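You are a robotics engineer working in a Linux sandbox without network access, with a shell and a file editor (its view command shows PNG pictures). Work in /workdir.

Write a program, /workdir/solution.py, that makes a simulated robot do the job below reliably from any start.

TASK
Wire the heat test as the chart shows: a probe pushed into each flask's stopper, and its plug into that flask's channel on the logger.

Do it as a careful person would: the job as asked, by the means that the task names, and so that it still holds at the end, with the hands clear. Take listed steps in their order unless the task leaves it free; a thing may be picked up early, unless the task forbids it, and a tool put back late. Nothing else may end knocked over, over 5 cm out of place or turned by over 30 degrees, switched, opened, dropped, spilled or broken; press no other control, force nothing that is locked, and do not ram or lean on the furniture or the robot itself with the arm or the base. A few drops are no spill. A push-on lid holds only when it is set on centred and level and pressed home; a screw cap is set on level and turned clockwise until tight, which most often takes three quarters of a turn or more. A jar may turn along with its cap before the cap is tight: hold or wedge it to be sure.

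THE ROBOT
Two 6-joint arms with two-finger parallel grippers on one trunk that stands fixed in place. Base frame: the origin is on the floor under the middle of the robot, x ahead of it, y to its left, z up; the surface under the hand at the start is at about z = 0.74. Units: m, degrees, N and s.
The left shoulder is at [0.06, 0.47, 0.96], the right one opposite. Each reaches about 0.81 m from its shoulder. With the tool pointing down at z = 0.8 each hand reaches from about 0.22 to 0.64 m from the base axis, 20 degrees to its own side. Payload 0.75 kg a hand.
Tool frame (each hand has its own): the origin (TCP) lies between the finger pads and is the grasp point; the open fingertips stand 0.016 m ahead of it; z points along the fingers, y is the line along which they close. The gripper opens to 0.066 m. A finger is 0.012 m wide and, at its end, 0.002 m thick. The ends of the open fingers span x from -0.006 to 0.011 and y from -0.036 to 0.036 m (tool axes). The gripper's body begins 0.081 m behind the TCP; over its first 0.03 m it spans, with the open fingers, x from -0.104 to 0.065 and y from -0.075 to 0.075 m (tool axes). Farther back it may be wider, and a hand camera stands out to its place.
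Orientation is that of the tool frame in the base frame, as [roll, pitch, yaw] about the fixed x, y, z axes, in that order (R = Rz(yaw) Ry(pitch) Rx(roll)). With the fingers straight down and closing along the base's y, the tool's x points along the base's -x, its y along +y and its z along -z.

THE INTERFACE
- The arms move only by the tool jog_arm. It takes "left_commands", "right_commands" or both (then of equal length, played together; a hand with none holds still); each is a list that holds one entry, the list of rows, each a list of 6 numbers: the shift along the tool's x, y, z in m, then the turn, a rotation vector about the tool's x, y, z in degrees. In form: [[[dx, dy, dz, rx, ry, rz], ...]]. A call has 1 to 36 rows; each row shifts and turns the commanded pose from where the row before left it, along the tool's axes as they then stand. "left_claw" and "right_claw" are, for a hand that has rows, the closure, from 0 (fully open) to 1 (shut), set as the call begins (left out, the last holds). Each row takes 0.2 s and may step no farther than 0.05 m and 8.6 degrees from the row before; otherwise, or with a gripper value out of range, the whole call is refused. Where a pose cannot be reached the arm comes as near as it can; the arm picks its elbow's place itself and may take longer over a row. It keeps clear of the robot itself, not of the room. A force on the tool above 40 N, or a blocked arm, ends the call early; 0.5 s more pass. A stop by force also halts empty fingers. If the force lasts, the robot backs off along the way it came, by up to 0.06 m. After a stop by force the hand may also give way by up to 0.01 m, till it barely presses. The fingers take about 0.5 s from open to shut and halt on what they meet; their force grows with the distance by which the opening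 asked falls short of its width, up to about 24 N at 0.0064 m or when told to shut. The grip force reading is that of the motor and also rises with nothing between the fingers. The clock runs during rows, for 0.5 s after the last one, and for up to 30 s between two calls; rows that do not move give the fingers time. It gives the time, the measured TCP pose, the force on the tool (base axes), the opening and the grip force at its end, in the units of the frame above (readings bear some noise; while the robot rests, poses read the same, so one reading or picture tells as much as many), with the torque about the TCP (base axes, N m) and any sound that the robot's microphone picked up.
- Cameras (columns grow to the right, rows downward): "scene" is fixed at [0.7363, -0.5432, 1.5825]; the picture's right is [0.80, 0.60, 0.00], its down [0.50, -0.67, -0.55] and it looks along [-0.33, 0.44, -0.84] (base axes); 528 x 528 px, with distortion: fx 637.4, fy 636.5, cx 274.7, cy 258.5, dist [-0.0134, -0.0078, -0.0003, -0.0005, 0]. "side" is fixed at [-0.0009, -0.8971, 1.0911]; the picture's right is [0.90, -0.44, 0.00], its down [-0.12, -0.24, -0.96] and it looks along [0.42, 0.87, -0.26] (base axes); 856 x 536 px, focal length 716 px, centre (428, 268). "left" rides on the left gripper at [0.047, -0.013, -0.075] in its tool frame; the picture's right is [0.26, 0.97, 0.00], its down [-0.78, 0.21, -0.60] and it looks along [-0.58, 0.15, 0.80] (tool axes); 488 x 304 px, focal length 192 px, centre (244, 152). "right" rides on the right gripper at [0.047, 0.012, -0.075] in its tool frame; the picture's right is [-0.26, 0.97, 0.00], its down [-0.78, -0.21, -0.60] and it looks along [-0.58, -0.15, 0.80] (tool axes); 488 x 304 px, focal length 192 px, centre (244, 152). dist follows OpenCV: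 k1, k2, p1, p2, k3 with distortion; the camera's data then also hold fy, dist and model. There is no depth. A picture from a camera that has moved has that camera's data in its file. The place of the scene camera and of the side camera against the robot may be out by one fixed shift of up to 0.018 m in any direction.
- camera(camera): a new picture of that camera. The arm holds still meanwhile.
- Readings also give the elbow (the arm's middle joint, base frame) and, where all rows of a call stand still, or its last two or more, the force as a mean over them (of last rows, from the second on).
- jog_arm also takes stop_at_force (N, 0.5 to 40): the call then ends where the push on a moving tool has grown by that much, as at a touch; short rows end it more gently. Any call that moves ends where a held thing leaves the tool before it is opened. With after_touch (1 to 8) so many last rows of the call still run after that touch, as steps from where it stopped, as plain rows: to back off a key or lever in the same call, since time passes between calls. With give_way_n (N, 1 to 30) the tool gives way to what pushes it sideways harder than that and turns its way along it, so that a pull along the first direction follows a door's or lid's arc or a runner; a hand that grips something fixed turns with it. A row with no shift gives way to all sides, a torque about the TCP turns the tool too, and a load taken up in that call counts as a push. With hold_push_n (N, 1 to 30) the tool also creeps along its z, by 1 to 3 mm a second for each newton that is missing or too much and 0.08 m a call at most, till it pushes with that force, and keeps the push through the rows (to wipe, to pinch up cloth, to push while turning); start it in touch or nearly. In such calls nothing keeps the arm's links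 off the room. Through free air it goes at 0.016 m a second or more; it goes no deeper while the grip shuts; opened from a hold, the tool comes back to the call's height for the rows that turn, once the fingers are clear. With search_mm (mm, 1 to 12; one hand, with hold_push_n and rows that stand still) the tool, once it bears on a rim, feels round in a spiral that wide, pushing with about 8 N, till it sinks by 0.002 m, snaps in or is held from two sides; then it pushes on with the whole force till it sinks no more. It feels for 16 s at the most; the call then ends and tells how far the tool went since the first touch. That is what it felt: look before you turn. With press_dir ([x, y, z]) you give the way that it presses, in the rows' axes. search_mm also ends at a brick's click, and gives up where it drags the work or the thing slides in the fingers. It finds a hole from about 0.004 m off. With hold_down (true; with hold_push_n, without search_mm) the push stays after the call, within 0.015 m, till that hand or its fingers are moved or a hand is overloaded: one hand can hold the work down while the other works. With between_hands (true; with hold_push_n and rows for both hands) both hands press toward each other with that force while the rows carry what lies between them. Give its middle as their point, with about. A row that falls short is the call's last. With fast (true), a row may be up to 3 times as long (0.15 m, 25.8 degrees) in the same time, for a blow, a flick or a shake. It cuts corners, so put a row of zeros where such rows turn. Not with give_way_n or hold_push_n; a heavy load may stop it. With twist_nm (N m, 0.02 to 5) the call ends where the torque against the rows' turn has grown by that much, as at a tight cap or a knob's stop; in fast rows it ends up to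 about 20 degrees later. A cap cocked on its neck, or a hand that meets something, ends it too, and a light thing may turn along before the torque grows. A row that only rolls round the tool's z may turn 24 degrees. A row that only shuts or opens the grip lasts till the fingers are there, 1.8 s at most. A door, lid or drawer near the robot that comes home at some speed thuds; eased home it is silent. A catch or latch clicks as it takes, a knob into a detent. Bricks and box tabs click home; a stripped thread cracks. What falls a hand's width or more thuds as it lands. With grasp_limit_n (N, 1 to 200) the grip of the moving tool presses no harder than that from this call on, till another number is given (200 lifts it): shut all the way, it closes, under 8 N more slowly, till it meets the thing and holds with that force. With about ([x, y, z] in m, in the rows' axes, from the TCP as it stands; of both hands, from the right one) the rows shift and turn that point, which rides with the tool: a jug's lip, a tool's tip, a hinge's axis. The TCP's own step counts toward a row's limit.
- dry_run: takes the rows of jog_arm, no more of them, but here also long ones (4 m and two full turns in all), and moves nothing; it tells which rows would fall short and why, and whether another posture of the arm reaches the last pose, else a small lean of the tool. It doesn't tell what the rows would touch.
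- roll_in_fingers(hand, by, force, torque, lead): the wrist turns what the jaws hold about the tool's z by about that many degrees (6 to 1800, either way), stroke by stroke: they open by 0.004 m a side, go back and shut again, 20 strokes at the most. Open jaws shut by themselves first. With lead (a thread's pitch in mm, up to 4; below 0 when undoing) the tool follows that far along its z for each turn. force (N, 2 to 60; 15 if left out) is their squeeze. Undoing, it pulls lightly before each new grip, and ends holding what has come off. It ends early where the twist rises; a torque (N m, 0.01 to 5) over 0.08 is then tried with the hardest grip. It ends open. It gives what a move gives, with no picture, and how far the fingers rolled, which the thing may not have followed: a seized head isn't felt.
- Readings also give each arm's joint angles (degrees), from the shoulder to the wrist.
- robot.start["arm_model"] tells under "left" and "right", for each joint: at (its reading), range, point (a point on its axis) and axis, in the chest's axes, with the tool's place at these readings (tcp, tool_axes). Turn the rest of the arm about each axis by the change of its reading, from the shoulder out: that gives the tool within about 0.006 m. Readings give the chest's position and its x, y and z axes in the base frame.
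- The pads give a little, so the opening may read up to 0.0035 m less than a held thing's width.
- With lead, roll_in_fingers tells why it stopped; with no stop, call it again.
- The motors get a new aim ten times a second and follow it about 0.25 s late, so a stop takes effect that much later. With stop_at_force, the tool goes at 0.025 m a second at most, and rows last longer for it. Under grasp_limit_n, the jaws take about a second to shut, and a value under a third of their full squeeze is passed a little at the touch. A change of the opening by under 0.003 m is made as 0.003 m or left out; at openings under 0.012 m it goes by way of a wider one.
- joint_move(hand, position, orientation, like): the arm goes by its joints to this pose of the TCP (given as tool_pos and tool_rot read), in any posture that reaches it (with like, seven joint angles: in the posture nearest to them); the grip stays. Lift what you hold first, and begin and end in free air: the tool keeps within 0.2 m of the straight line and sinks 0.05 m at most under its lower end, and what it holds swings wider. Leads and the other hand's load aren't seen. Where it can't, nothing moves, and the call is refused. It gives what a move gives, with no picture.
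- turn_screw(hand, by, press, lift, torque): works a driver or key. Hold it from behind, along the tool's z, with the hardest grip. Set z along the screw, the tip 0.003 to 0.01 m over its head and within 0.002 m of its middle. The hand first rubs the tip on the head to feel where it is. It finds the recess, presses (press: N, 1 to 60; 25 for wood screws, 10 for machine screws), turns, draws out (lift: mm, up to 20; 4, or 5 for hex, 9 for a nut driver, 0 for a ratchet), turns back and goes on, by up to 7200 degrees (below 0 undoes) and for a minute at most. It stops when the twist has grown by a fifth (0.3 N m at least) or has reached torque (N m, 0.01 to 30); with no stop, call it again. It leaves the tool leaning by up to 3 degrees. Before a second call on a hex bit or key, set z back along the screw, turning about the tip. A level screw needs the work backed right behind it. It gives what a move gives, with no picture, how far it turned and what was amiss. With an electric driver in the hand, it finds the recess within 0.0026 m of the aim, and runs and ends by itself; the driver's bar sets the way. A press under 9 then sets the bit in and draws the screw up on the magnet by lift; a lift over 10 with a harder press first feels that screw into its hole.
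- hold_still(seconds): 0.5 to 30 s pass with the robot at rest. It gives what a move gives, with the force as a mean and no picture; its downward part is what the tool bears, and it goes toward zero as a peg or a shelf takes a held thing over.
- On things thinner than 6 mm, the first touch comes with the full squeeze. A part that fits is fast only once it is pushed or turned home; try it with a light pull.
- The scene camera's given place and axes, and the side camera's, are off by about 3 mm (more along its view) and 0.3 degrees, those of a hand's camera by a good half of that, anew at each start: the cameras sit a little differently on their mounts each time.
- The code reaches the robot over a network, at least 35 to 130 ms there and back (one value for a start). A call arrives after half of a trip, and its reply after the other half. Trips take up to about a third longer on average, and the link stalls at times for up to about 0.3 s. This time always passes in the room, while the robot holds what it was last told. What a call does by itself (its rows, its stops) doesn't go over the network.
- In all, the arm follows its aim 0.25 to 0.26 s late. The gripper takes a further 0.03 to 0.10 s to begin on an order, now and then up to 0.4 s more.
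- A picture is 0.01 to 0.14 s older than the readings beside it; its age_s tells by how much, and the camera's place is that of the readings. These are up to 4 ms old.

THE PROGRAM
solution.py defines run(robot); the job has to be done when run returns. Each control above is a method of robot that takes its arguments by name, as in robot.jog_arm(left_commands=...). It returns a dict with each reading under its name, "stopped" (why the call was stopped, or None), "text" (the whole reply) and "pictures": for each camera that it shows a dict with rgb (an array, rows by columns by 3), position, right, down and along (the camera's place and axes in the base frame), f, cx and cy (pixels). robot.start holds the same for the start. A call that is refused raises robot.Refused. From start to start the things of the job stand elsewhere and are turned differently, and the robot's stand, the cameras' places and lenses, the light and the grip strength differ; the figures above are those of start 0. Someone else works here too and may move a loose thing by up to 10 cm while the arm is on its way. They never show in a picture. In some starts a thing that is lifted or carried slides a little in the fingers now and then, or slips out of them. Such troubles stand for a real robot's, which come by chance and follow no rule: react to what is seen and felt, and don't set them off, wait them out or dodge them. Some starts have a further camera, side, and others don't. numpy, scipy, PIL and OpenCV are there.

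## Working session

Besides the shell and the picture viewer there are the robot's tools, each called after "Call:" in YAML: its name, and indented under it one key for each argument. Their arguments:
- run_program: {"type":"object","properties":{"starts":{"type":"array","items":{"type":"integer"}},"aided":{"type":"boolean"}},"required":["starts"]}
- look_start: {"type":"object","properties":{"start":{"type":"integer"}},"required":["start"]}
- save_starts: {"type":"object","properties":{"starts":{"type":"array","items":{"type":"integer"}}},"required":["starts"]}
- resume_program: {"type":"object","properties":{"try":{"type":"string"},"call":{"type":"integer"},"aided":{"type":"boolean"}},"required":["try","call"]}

Start 0 reads:
clock: 0.0
left_tool_pos: [0.3428, 0.0813, 1.0002]
left_tool_rot: [179.2, -0.5, 179.8]
left_wrist_force: [0.3, 0.5, 0.4]
left_ft_torque: [0.01, -0.01, 0.0]
left_gripper_width: 0.066
left_grasp_force: 0.0
left_joint angles: [54.0, 25.8, 0.0, 65.0, 0.0, 90.2, 53.7]
left_elbow: [0.168, 0.3211, 1.204]
right_tool_pos: [0.3441, -0.2357, 1.049]
right_tool_rot: [-179.5, -0.7, -180.0]
right_wrist_force: [0.2, -0.2, 0.0]
right_ft_torque: [0.03, -0.01, -0.01]
right_gripper_width: 0.066
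right_grasp_force: 0.1
right_joint angles: [39.5, 2.3, 0.0, 89.3, 0.1, 89.2, 39.4]
right_elbow: [0.115, -0.4251, 1.2572]
chest position: [0.0001, -0.0001, 0.96]
chest axes: [[1.0, -0.0002, 0.0], [0.0002, 1.0, 0.0], [0.0, 0.0, 1.0]]
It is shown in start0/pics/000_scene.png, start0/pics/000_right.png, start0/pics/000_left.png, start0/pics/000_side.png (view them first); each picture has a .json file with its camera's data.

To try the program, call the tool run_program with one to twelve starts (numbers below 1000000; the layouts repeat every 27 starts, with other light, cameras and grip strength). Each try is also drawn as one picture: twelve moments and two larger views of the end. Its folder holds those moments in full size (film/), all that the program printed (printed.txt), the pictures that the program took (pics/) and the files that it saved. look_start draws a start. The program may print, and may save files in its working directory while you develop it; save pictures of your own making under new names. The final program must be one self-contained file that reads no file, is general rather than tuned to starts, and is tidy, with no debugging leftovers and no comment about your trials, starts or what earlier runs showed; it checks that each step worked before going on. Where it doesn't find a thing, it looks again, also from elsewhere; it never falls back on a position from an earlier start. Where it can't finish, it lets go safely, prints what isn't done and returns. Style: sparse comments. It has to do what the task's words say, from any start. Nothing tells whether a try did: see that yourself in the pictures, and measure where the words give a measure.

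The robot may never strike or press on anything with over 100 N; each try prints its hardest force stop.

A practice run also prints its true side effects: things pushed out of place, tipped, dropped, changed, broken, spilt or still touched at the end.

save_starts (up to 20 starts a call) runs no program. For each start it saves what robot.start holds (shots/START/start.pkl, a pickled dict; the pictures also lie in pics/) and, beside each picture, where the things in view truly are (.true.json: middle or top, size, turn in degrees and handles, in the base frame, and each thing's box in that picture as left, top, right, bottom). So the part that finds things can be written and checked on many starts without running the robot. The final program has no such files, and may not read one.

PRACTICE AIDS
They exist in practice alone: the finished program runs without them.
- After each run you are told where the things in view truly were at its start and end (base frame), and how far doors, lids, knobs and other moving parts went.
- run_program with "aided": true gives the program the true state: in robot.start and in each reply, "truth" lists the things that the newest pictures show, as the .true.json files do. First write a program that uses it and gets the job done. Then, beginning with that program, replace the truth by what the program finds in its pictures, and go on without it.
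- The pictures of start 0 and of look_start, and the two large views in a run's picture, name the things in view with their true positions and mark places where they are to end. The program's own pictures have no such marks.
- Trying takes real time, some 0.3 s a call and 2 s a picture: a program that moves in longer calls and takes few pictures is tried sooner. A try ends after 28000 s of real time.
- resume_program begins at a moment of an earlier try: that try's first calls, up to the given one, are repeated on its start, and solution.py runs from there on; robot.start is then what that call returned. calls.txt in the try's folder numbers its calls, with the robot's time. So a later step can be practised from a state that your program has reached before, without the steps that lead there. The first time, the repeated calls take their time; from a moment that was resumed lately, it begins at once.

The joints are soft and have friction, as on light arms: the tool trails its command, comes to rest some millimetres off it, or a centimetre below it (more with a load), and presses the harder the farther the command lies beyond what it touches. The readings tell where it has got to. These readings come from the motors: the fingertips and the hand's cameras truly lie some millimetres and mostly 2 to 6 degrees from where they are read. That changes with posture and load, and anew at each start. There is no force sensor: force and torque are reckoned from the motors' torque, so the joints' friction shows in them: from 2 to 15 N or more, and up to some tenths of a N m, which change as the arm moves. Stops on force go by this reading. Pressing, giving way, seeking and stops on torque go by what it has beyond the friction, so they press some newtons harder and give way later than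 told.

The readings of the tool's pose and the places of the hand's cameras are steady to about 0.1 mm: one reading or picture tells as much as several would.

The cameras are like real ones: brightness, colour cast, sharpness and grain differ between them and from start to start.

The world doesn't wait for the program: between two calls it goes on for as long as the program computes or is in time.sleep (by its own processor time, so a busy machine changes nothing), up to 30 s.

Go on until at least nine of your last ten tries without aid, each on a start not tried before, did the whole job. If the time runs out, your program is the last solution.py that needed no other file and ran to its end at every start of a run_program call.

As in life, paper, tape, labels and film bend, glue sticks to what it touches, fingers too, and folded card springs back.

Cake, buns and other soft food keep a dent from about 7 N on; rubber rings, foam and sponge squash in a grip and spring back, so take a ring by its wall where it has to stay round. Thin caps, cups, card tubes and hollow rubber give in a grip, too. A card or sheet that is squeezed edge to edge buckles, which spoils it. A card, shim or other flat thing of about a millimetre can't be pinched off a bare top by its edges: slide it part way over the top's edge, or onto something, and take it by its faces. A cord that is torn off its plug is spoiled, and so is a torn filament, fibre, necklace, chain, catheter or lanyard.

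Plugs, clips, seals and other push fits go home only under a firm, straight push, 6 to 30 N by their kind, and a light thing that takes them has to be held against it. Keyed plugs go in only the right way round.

```bash
cd /workdir; ls -laR . | head -50; cat start0/pics/*.json; nproc; free -g; python3 -V; pip list 2>/dev/null
```

```text
.:
total 16
drwxr-xr-x  4 agent agent 4096 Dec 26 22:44 .
drwxr-xr-x 22 root  root  4096 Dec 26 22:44 ..
drwxr-xr-x  2 agent agent 4096 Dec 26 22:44 pics
drwxr-xr-x  3 agent agent 4096 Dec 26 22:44 start0

./pics:
total 8
drwxr-xr-x 2 agent agent 4096 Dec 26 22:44 .
drwxr-xr-x 4 agent agent 4096 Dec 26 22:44 ..

./start0:
total 12
drwxr-xr-x 3 agent agent 4096 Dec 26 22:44 .
drwxr-xr-x 4 agent agent 4096 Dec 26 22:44 ..
drwxr-xr-x 2 agent agent 4096 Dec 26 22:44 pics

./start0/pics:
total 1592
drwxr-xr-x 2 agent agent   4096 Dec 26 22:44 .
drwxr-xr-x 3 agent agent   4096 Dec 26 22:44 ..
-rw-r--r-- 1 agent agent    197 Jan  1  1970 000_left.json
-rw-r--r-- 1 agent agent 221358 Jan  1  1970 000_left.png
-rw-r--r-- 1 agent agent    201 Jan  1  1970 000_right.json
-rw-r--r-- 1 agent agent 219198 Jan  1  1970 000_right.png
-rw-r--r-- 1 agent agent    279 Jan  1  1970 000_scene.json
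-rw-r--r-- 1 agent agent 404294 Jan  1  1970 000_scene.png
-rw-r--r-- 1 agent agent    200 Jan  1  1970 000_side.json
-rw-r--r-- 1 agent agent 750650 Jan  1  1970 000_side.png
{"position": [0.2966, 0.0678, 1.0762], "right": [-0.2517, 0.9677, 0.0155], "down": [0.7827, 0.1942, 0.5913], "along": [0.5692, 0.161, -0.8063], "f": 191.5, "cx": 244.0, "cy": 152.0, "age_s": 0.076}{"position": [0.2989, -0.2232, 1.1254], "right": [0.2561, 0.9666, -0.0116], "down": [0.7834, -0.2005, 0.5882], "along": [0.5662, -0.1597, -0.8086], "f": 191.5, "cx": 244.0, "cy": 152.0, "age_s": 0.061}{"position": [0.7363, -0.5432, 1.5825], "right": [0.8036, 0.5952, 0.0], "down": [0.4986, -0.6732, -0.5461], "along": [-0.3251, 0.4388, -0.8377], "f": 637.4, "cx": 274.7, "cy": 258.5, "fy": 636.5, "dist": [-0.0134, -0.0078, -0.0003, -0.0005, 0], "model": "radial", "age_s": 0.085}{"position": [-0.0009, -0.8971, 1.0911], "right": [0.8998, -0.4364, 0.0], "down": [-0.1154, -0.2379, -0.9644], "along": [0.4208, 0.8678, -0.2644], "f": 716.4, "cx": 428.0, "cy": 268.0, "age_s": 0.066}2
               total        used        free      shared  buff/cache   available
Mem:               3           0           3           0           0           3
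Swap:              0           0           0
Python 3.13.15
```

View /workdir/start0/pics/000_scene.png

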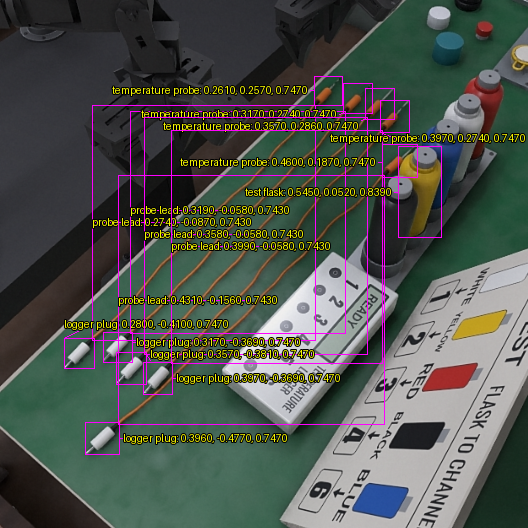

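View /workdir/start0/pics/000_right.png

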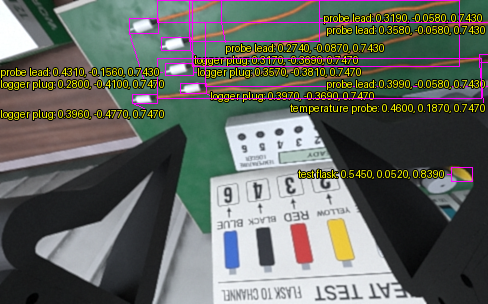

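View /workdir/start0/pics/000_left.png

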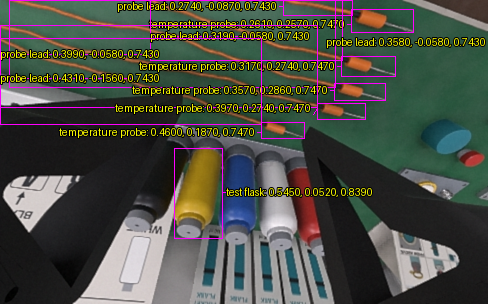

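View /workdir/start0/pics/000_side.png

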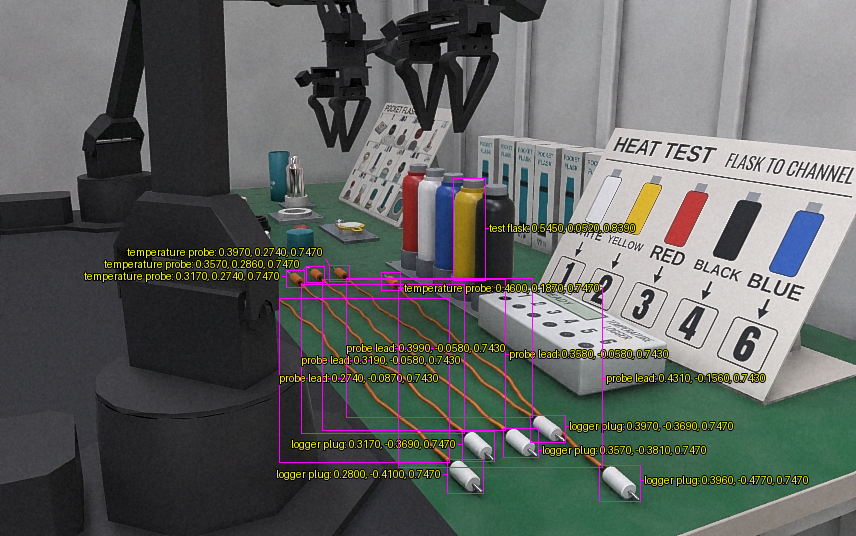

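Call:
save_starts:
  starts: [0,1,2,3,4,5,6,7,8,9,10,11,12,13]

```text
shots/0: start.pkl, pics/000_scene.true.json, pics/000_right.true.json, pics/000_left.true.json, pics/000_side.true.json
shots/1: start.pkl, pics/000_scene.true.json, pics/000_right.true.json, pics/000_left.true.json, pics/000_side.true.json
shots/2: start.pkl, pics/000_scene.true.json, pics/000_right.true.json, pics/000_left.true.json, pics/000_side.true.json
shots/3: start.pkl, pics/000_scene.true.json, pics/000_right.true.json, pics/000_left.true.json, pics/000_side.true.json
shots/4: start.pkl, pics/000_scene.true.json, pics/000_right.true.json, pics/000_left.true.json, pics/000_side.true.json
shots/5: start.pkl, pics/000_scene.true.json, pics/000_right.true.json, pics/000_left.true.json, pics/000_side.true.json
shots/6: start.pkl, pics/000_scene.true.json, pics/000_right.true.json, pics/000_left.true.json, pics/000_side.true.json
shots/7: start.pkl, pics/000_scene.true.json, pics/000_right.true.json, pics/000_left.true.json, pics/000_side.true.json
shots/8: start.pkl, pics/000_scene.true.json, pics/000_right.true.json, pics/000_left.true.json, pics/000_side.true.json
shots/9: start.pkl, pics/000_scene.true.json, pics/000_right.true.json, pics/000_left.true.json, pics/000_side.true.json
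shots/10: start.pkl, pics/000_scene.true.json, pics/000_right.true.json, pics/000_left.true.json, pics/000_side.true.json
shots/11: start.pkl, pics/000_scene.true.json, pics/000_right.true.json, pics/000_left.true.json, pics/000_side.true.json
shots/12: start.pkl, pics/000_scene.true.json, pics/000_right.true.json, pics/000_left.true.json, pics/000_side.true.json
shots/13: start.pkl, pics/000_scene.true.json, pics/000_right.true.json, pics/000_left.true.json, pics/000_side.true.json
```

Call:
save_starts:
  starts: [14,15,16,17,18,19,20,21,22,23,24,25,26]

```text
shots/14: start.pkl, pics/000_scene.true.json, pics/000_right.true.json, pics/000_left.true.json, pics/000_side.true.json
shots/15: start.pkl, pics/000_scene.true.json, pics/000_right.true.json, pics/000_left.true.json, pics/000_side.true.json
shots/16: start.pkl, pics/000_scene.true.json, pics/000_right.true.json, pics/000_left.true.json, pics/000_side.true.json
shots/17: start.pkl, pics/000_scene.true.json, pics/000_right.true.json, pics/000_left.true.json, pics/000_side.true.json
shots/18: start.pkl, pics/000_scene.true.json, pics/000_right.true.json, pics/000_left.true.json, pics/000_side.true.json
shots/19: start.pkl, pics/000_scene.true.json, pics/000_right.true.json, pics/000_left.true.json, pics/000_side.true.json
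shots/20: start.pkl, pics/000_scene.true.json, pics/000_right.true.json, pics/000_left.true.json, pics/000_side.true.json
shots/21: start.pkl, pics/000_scene.true.json, pics/000_right.true.json, pics/000_left.true.json, pics/000_side.true.json
shots/22: start.pkl, pics/000_scene.true.json, pics/000_right.true.json, pics/000_left.true.json, pics/000_side.true.json
shots/23: start.pkl, pics/000_scene.true.json, pics/000_right.true.json, pics/000_left.true.json, pics/000_side.true.json
shots/24: start.pkl, pics/000_scene.true.json, pics/000_right.true.json, pics/000_left.true.json, pics/000_side.true.json
shots/25: start.pkl, pics/000_scene.true.json, pics/000_right.true.json, pics/000_left.true.json, pics/000_side.true.json
shots/26: start.pkl, pics/000_scene.true.json, pics/000_right.true.json, pics/000_left.true.json, pics/000_side.true.json
```

```bash
cd /workdir; ls shots/0 shots/0/pics; cat shots/0/pics/000_scene.true.json; echo; python3 -c "
import pickle
s=pickle.load(open('shots/0/start.pkl','rb'))
for k,v in s.items():
    if k=='pictures':
        for c,p in v.items(): print(c,{a:(b if a!='rgb' else b.shape) for a,b in p.items()})
    else: print(k,':',v)
"; python3 -c "
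import cv2,scipy,numpy,PIL;print(cv2.__version__,scipy.__version__,numpy.__version__)
import matplotlib"
```

```text
shots/0:
pics
start.pkl

shots/0/pics:
000_left.json
000_left.png
000_left.true.json
000_right.json
000_right.png
000_right.true.json
000_scene.json
000_scene.png
000_scene.true.json
000_side.json
000_side.png
000_side.true.json
{"time_s": 0.0, "things": [{"name": "probe lead", "centre": [0.274, -0.087, 0.743], "corners": [[0.28, -0.384, 0.747], [0.262, 0.21, 0.747], [0.262, 0.21, 0.747], [0.28, -0.384, 0.747]], "top_z": 0.747, "box": [92, 105, 315, 340]}, {"name": "temperature probe", "centre": [0.261, 0.257, 0.747], "size": [0.015, 0.015, 0.098], "yaw": 2.0, "tilt": 90, "foot_top_z": [0.737, 0.757], "box": [314, 76, 342, 105]}, {"name": "logger plug", "centre": [0.28, -0.41, 0.747], "size": [0.015, 0.015, 0.056], "yaw": -178.0, "tilt": 90, "foot_top_z": [0.737, 0.757], "box": [64, 338, 94, 368]}, {"name": "probe lead", "centre": [0.319, -0.058, 0.743], "corners": [[0.317, -0.343, 0.747], [0.317, 0.227, 0.747], [0.317, 0.227, 0.747], [0.317, -0.343, 0.747]], "top_z": 0.747, "box": [130, 111, 345, 333]}, {"name": "temperature probe", "centre": [0.317, 0.274, 0.747], "size": [0.015, 0.015, 0.098], "yaw": 0.0, "tilt": 90, "foot_top_z": [0.737, 0.757], "box": [343, 83, 372, 113]}, {"name": "logger plug", "centre": [0.317, -0.369, 0.747], "size": [0.015, 0.015, 0.056], "yaw": 180.0, "tilt": 90, "foot_top_z": [0.737, 0.757], "box": [103, 332, 132, 362]}, {"name": "probe lead", "centre": [0.358, -0.058, 0.743], "corners": [[0.357, -0.355, 0.747], [0.357, 0.239, 0.747], [0.357, 0.239, 0.747], [0.357, -0.355, 0.747]], "top_z": 0.747, "box": [144, 117, 367, 354]}, {"name": "temperature probe", "centre": [0.357, 0.286, 0.747], "size": [0.015, 0.015, 0.098], "yaw":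 0.0, "tilt": 90, "foot_top_z": [0.737, 0.757], "box": [365, 88, 394, 119]}, {"name": "logger plug", "centre": [0.357, -0.381, 0.747], "size": [0.015, 0.015, 0.056], "yaw": 180.0, "tilt": 90, "foot_top_z": [0.737, 0.757], "box": [116, 352, 146, 384]}, {"name": "probe lead", "centre": [0.399, -0.058, 0.743], "corners": [[0.397, -0.343, 0.747], [0.397, 0.227, 0.747], [0.397, 0.227, 0.747], [0.397, -0.343, 0.747]], "top_z": 0.747, "box": [171, 130, 382, 363]}, {"name": "temperature probe", "centre": [0.397, 0.274, 0.747], "size": [0.015, 0.015, 0.098], "yaw": 0.0, "tilt": 90, "foot_top_z": [0.737, 0.757], "box": [380, 100, 409, 132]}, {"name": "logger plug", "centre": [0.397, -0.369, 0.747], "size": [0.015, 0.015, 0.056], "yaw": 180.0, "tilt": 90, "foot_top_z": [0.737, 0.757], "box": [143, 362, 172, 394]}, {"name": "probe lead", "centre": [0.431, -0.156, 0.743], "corners": [[0.456, 0.14, 0.747], [0.456, 0.14, 0.747], [0.399, -0.451, 0.747], [0.399, -0.451, 0.747]], "top_z": 0.747, "box": [118, 175, 384, 424]}, {"name": "temperature probe", "centre": [0.46, 0.187, 0.747], "size": [0.015, 0.015, 0.098], "yaw": -6.0, "tilt": 90, "foot_top_z": [0.737, 0.757], "box": [382, 144, 417, 177]}, {"name": "logger plug", "centre": [0.396, -0.477, 0.747], "size": [0.015, 0.015, 0.056], "yaw": 174.0, "tilt": 90, "foot_top_z": [0.737, 0.757], "box": [85, 422, 119, 454]}, {"name": "test flask", "centre": [0.545, 0.052, 0.839], "size": [0.058, 0.058, 0.186], "yaw": -90.0, "tilt": 0, "foot_top_z": [0.746, 0.932], "box": [398, 146, 441, 237]}]}
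stopped : None
text : clock: 0.0
left_tool_pos: [0.3428, 0.0813, 1.0002]
left_tool_rot: [179.2, -0.5, 179.8]
left_wrist_force: [0.3, 0.5, 0.4]
left_ft_torque: [0.01, -0.01, 0.0]
left_gripper_width: 0.066
left_grasp_force: 0.0
left_joint angles: [54.0, 25.8, 0.0, 65.0, 0.0, 90.2, 53.7]
left_elbow: [0.168, 0.3211, 1.204]
right_tool_pos: [0.3441, -0.2357, 1.049]
right_tool_rot: [-179.5, -0.7, -180.0]
right_wrist_force: [0.2, -0.2, 0.0]
right_ft_torque: [0.03, -0.01, -0.01]
right_gripper_width: 0.066
right_grasp_force: 0.1
right_joint angles: [39.5, 2.3, 0.0, 89.3, 0.1, 89.2, 39.4]
right_elbow: [0.115, -0.4251, 1.2572]
chest position: [0.0001, -0.0001, 0.96]
chest axes: [[1.0, -0.0002, 0.0], [0.0002, 1.0, 0.0], [0.0, 0.0, 1.0]]
clock : 0.0
left_tool_pos : [0.3428, 0.0813, 1.0002]
left_tool_rot : [179.2, -0.5, 179.8]
left_wrist_force : [0.3, 0.5, 0.4]
left_ft_torque : [0.01, -0.01, 0.0]
left_gripper_width : 0.066
left_grasp_force : 0.0
left_joint angles : [54.0, 25.8, 0.0, 65.0, 0.0, 90.2, 53.7]
left_elbow : [0.168, 0.3211, 1.204]
right_tool_pos : [0.3441, -0.2357, 1.049]
right_tool_rot : [-179.5, -0.7, -180.0]
right_wrist_force : [0.2, -0.2, 0.0]
right_ft_torque : [0.03, -0.01, -0.01]
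right_gripper_width : 0.066
right_grasp_force : 0.1
right_joint angles : [39.5, 2.3, 0.0, 89.3, 0.1, 89.2, 39.4]
right_elbow : [0.115, -0.4251, 1.2572]
chest position : [0.0001, -0.0001, 0.96]
chest axes : [[1.0, -0.0002, 0.0], [0.0002, 1.0, 0.0], [0.0, 0.0, 1.0]]
scene {'position': array([ 0.7363, -0.5432,  1.5825]), 'right': array([0.8036, 0.5952, 0.    ]), 'down': array([ 0.4986, -0.6732, -0.5461]), 'along': array([-0.3251,  0.4388, -0.8377]), 'f': 637.4, 'cx': 274.7, 'cy': 258.5, 'fy': 636.5, 'dist': array([-0.0134, -0.0078, -0.0003, -0.0005,  0.    ]), 'model': 'radial', 'age_s': 0.085, 'rgb': (528, 528, 3)}
right {'position': array([ 0.2989, -0.2232,  1.1254]), 'right': array([ 0.2561,  0.9666, -0.0116]), 'down': array([ 0.7834, -0.2005,  0.5882]), 'along': array([ 0.5662, -0.1597, -0.8086]), 'f': 191.5, 'cx': 244.0, 'cy': 152.0, 'age_s': 0.061, 'rgb': (304, 488, 3)}
left {'position': array([0.2966, 0.0678, 1.0762]), 'right': array([-0.2517,  0.9677,  0.0155]), 'down': array([0.7827, 0.1942, 0.5913]), 'along': array([ 0.5692,  0.161 , -0.8063]), 'f': 191.5, 'cx': 244.0, 'cy': 152.0, 'age_s': 0.076, 'rgb': (304, 488, 3)}
side {'position': array([-9.0000e-04, -8.9710e-01,  1.0911e+00]), 'right': array([ 0.8998, -0.4364,  0.    ]), 'down': array([-0.1154, -0.2379, -0.9644]), 'along': array([ 0.4208,  0.8678, -0.2644]), 'f': 716.4, 'cx': 428.0, 'cy': 268.0, 'age_s': 0.066, 'rgb': (536, 856, 3)}
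arm_model : {'left': {'at': [53.97, 25.81, 0.0, 65.0, 0.02, 90.16, 53.73], 'range': [[-175.0, 175.0], [-104.0, 70.0], [0.0, 0.0], [2.0, 178.0], [-175.0, 175.0], [-105.0, 126.0], [-175.0, 175.0]], 'point': [[0.06, 0.47, -0.0481], [0.06, 0.47, 0.0], [0.06, 0.47, 0.0], [0.1684, 0.321, 0.2442], [0.286, 0.1593, 0.2413], [0.3448, 0.0785, 0.2399], [0.3438, 0.0799, 0.1352]], 'axis': [[0.0, 0.0, -1.0], [0.8087, 0.5883, 0.0], [0.0, 0.0, 0.0], [0.8087, 0.5883, 0.0], [-0.5882, 0.8086, 0.0141], [0.8087, 0.5883, -0.0004], [0.0102, -0.0134, 0.9999]], 'slides': [False, False, False, False, False, False, False], 'tcp': [0.3429, 0.0811, 0.0402], 'tool_axes': [[-1.0, 0.0033, 0.0094], [0.0035, 0.9999, 0.0133], [-0.0094, 0.0134, -0.9999]]}, 'right': {'at': [39.45, 2.3, 0.0, 89.35, 0.1, 89.25, 39.35], 'range': [[-175.0, 175.0], [-104.0, 70.0], [0.0, 0.0], [2.0, 178.0], [-175.0, 175.0], [-105.0, 126.0], [-175.0, 175.0]], 'point': [[0.06, -0.47, -0.048], [0.06, -0.47, 0.0], [0.06, -0.47, 0.0], [0.1152, -0.4245, 0.2974], [0.2696, -0.2975, 0.2916], [0.3468, -0.234, 0.2888], [0.3454, -0.2349, 0.184]], 'axis': [[0.0, 0.0, 1.0], [-0.6354, 0.7722, 0.0], [0.0, 0.0, 0.0], [-0.6354, 0.7722, 0.0], [0.7718, 0.6352, -0.0287], [-0.6354, 0.7722, 0.0018], [-0.0132, -0.0085, -0.9999]], 'slides': [False, False, False, False, False, False, False], 'tcp': [0.3442, -0.2357, 0.089], 'tool_axes': [[-0.9999, -0.0008, 0.0124], [-0.0009, 1.0, -0.0085], [-0.0124, -0.0085, -0.9999]]}}
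4.12.0 1.16.1 2.3.5Traceback (most recent call last):
  File "<string>", line 3, in <module>
    import matplotlib
ModuleNotFoundError: No module named 'matplotlib'
```

```bash
cd /workdir; mkdir -p v; cat > sheet.py <<'E'
import pickle,numpy as np,cv2,sys
S=[pickle.load(open(f'shots/{i}/start.pkl','rb')) for i in range(27)]
for k in range(3):
    ims=[]
    for i in range(9*k,9*k+9):
        im=S[i]['pictures']['scene']['rgb'].copy()
        im=cv2.resize(im,(528,528))
        cv2.putText(im,str(i),(5,25),0,0.9,(255,255,0),2); ims.append(im)
    cv2.imwrite(f'v/scene{k}.png',np.vstack([np.hstack(ims[3*r:3*r+3]) for r in range(3)])[...,::-1])
for i,s in enumerate(S):
    print(i,list(s['pictures']),s['pictures']['scene']['rgb'].shape,s['pictures']['scene']['position'],s['pictures']['scene']['f'],s['pictures']['left']['f'],s['pictures']['left']['rgb'].shape,s['left_tool_pos'],s['right_tool_pos'],s['chest position'])
E
python3 sheet.py
```

```text
0 ['scene', 'right', 'left', 'side'] (528, 528, 3) [ 0.7363 -0.5432  1.5825] 637.4 191.5 (304, 488, 3) [0.3428, 0.0813, 1.0002] [0.3441, -0.2357, 1.049] [0.0001, -0.0001, 0.96]
1 ['scene', 'right', 'left', 'side'] (528, 528, 3) [0.2735 0.3685 1.788 ] 508.3 191.5 (304, 488, 3) [0.3611, 0.2094, 1.0448] [0.3334, -0.1131, 1.0145] [0.0, 0.0001, 0.9599]
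2 ['scene', 'right', 'left', 'side'] (528, 528, 3) [0.7447 0.0544 2.1257] 689.8 191.5 (304, 488, 3) [0.3228, 0.1431, 1.0553] [0.3386, -0.0968, 1.0124] [0.0002, -0.0, 0.9599]
3 ['scene', 'right', 'left', 'side'] (528, 528, 3) [0.6846 0.5859 1.6407] 532.1 191.5 (304, 488, 3) [0.419, 0.4144, 1.0339] [0.3496, -0.0427, 0.9685] [-0.0001, 0.0002, 0.9602]
4 ['scene', 'right', 'left', 'side'] (528, 528, 3) [0.7318 0.1656 1.7835] 460.0 191.5 (304, 488, 3) [0.3606, 0.2093, 0.9965] [0.3465, -0.0656, 1.0295] [0.0, 0.0, 0.9599]
5 ['scene', 'right', 'left', 'side'] (528, 528, 3) [0.1763 0.36   1.8071] 477.0 191.5 (304, 488, 3) [0.3719, 0.1892, 0.9923] [0.3379, -0.0975, 1.0368] [0.0002, 0.0, 0.9601]
6 ['scene', 'right', 'left', 'side'] (528, 528, 3) [ 0.6308 -0.1241  2.1227] 720.3 191.5 (304, 488, 3) [0.3116, 0.1672, 1.0859] [0.2771, -0.0804, 1.086] [0.0001, 0.0, 0.9599]
7 ['scene', 'right', 'left', 'side'] (528, 528, 3) [0.2364 0.373  1.7849] 495.5 191.5 (304, 488, 3) [0.3466, 0.2338, 1.0395] [0.348, -0.0497, 0.9691] [0.0, -0.0, 0.96]
8 ['scene', 'right', 'left', 'side'] (528, 528, 3) [0.5939 0.0267 1.8209] 489.0 191.5 (304, 488, 3) [0.3431, 0.0806, 0.9693] [0.2961, -0.1924, 1.0905] [0.0, 0.0001, 0.96]
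9 ['scene', 'right', 'left', 'side'] (528, 528, 3) [0.1931 0.293  1.8195] 526.7 191.5 (304, 488, 3) [0.2676, 0.1096, 1.0737] [0.3281, -0.13, 1.0406] [0.0002, -0.0, 0.96]
10 ['scene', 'right', 'left', 'side'] (528, 528, 3) [ 0.3785 -0.0073  2.1952] 607.2 191.5 (304, 488, 3) [0.3402, 0.2416, 1.0231] [0.3391, -0.0926, 1.011] [-0.0, -0.0001, 0.9601]
11 ['scene', 'right', 'left', 'side'] (528, 528, 3) [0.0895 0.3021 2.1345] 720.3 191.5 (304, 488, 3) [0.3135, 0.1643, 1.0631] [0.2774, -0.0806, 1.0718] [0.0001, 0.0, 0.9602]
12 ['scene', 'right', 'left', 'side'] (528, 528, 3) [0.7291 0.5634 1.592 ] 514.4 191.5 (304, 488, 3) [0.3418, 0.2409, 1.0695] [0.2752, -0.0839, 1.073] [0.0001, -0.0001, 0.96]
13 ['scene', 'right', 'left', 'side'] (528, 528, 3) [ 0.0469 -0.0867  2.1704] 683.0 191.5 (304, 488, 3) [0.3243, 0.1407, 1.0476] [0.374, -0.1839, 1.013] [0.0, -0.0, 0.9599]
14 ['scene', 'right', 'left', 'side'] (528, 528, 3) [0.6385 0.5348 1.666 ] 564.3 191.5 (304, 488, 3) [0.3339, 0.113, 1.0133] [0.3493, -0.2283, 1.0154] [-0.0, -0.0, 0.96]
15 ['scene', 'right', 'left', 'side'] (528, 528, 3) [0.6502 0.1309 1.8498] 496.9 191.5 (304, 488, 3) [0.3285, 0.1295, 1.023] [0.3353, -0.1071, 1.0105] [-0.0001, 0.0, 0.96]
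16 ['scene', 'right', 'left', 'side'] (528, 528, 3) [ 0.6346 -0.5987  1.4814] 592.3 191.5 (304, 488, 3) [0.4144, 0.2586, 1.0246] [0.3408, -0.0925, 1.0351] [0.0, 0.0001, 0.9601]
17 ['scene', 'right', 'left', 'side'] (528, 528, 3) [0.2639 0.0187 1.8131] 510.5 191.5 (304, 488, 3) [0.3406, 0.0872, 0.9698] [0.3209, -0.147, 1.0408] [-0.0, 0.0, 0.9599]
18 ['scene', 'right', 'left', 'side'] (528, 528, 3) [0.093  0.2347 1.811 ] 588.7 191.5 (304, 488, 3) [0.3075, 0.1739, 1.086] [0.34, -0.0941, 1.0415] [-0.0001, -0.0001, 0.9599]
19 ['scene', 'right', 'left', 'side'] (528, 528, 3) [0.5203 0.072  2.1435] 694.8 191.5 (304, 488, 3) [0.3659, 0.2005, 1.025] [0.3368, -0.1044, 1.0454] [0.0001, -0.0, 0.96]
20 ['scene', 'right', 'left', 'side'] (528, 528, 3) [0.2199 0.204  1.813 ] 478.6 191.5 (304, 488, 3) [0.3438, 0.0772, 1.0141] [0.3766, -0.2324, 1.0038] [0.0001, -0.0001, 0.9599]
21 ['scene', 'right', 'left', 'side'] (528, 528, 3) [ 0.1398 -0.7462  1.3953] 675.7 191.5 (304, 488, 3) [0.2709, 0.1001, 1.064] [0.3089, -0.1717, 1.0887] [0.0001, 0.0, 0.9599]
22 ['scene', 'right', 'left', 'side'] (528, 528, 3) [ 0.6166 -0.6357  1.4949] 619.9 191.5 (304, 488, 3) [0.313, 0.1635, 1.082] [0.2651, -0.1151, 1.0745] [0.0001, 0.0002, 0.96]
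23 ['scene', 'right', 'left', 'side'] (528, 528, 3) [ 0.5616 -0.6582  1.4233] 646.3 191.5 (304, 488, 3) [0.3812, 0.3119, 1.0395] [0.3493, -0.0476, 0.992] [0.0, 0.0001, 0.96]
24 ['scene', 'right', 'left', 'side'] (528, 528, 3) [-0.0994  0.0831  2.1916] 720.3 191.5 (304, 488, 3) [0.3328, 0.1161, 1.0107] [0.4, -0.2398, 1.0021] [0.0, -0.0, 0.96]
25 ['scene', 'right', 'left', 'side'] (528, 528, 3) [0.4993 0.1572 2.1889] 713.5 191.5 (304, 488, 3) [0.3645, 0.2035, 1.0292] [0.2739, -0.0905, 1.0619] [0.0001, -0.0, 0.9602]
26 ['scene', 'right', 'left', 'side'] (528, 528, 3) [0.6029 0.4926 1.6609] 547.0 191.5 (304, 488, 3) [0.3229, 0.1445, 1.0074] [0.3249, -0.1366, 0.9924] [0.0, 0.0001, 0.96]
```

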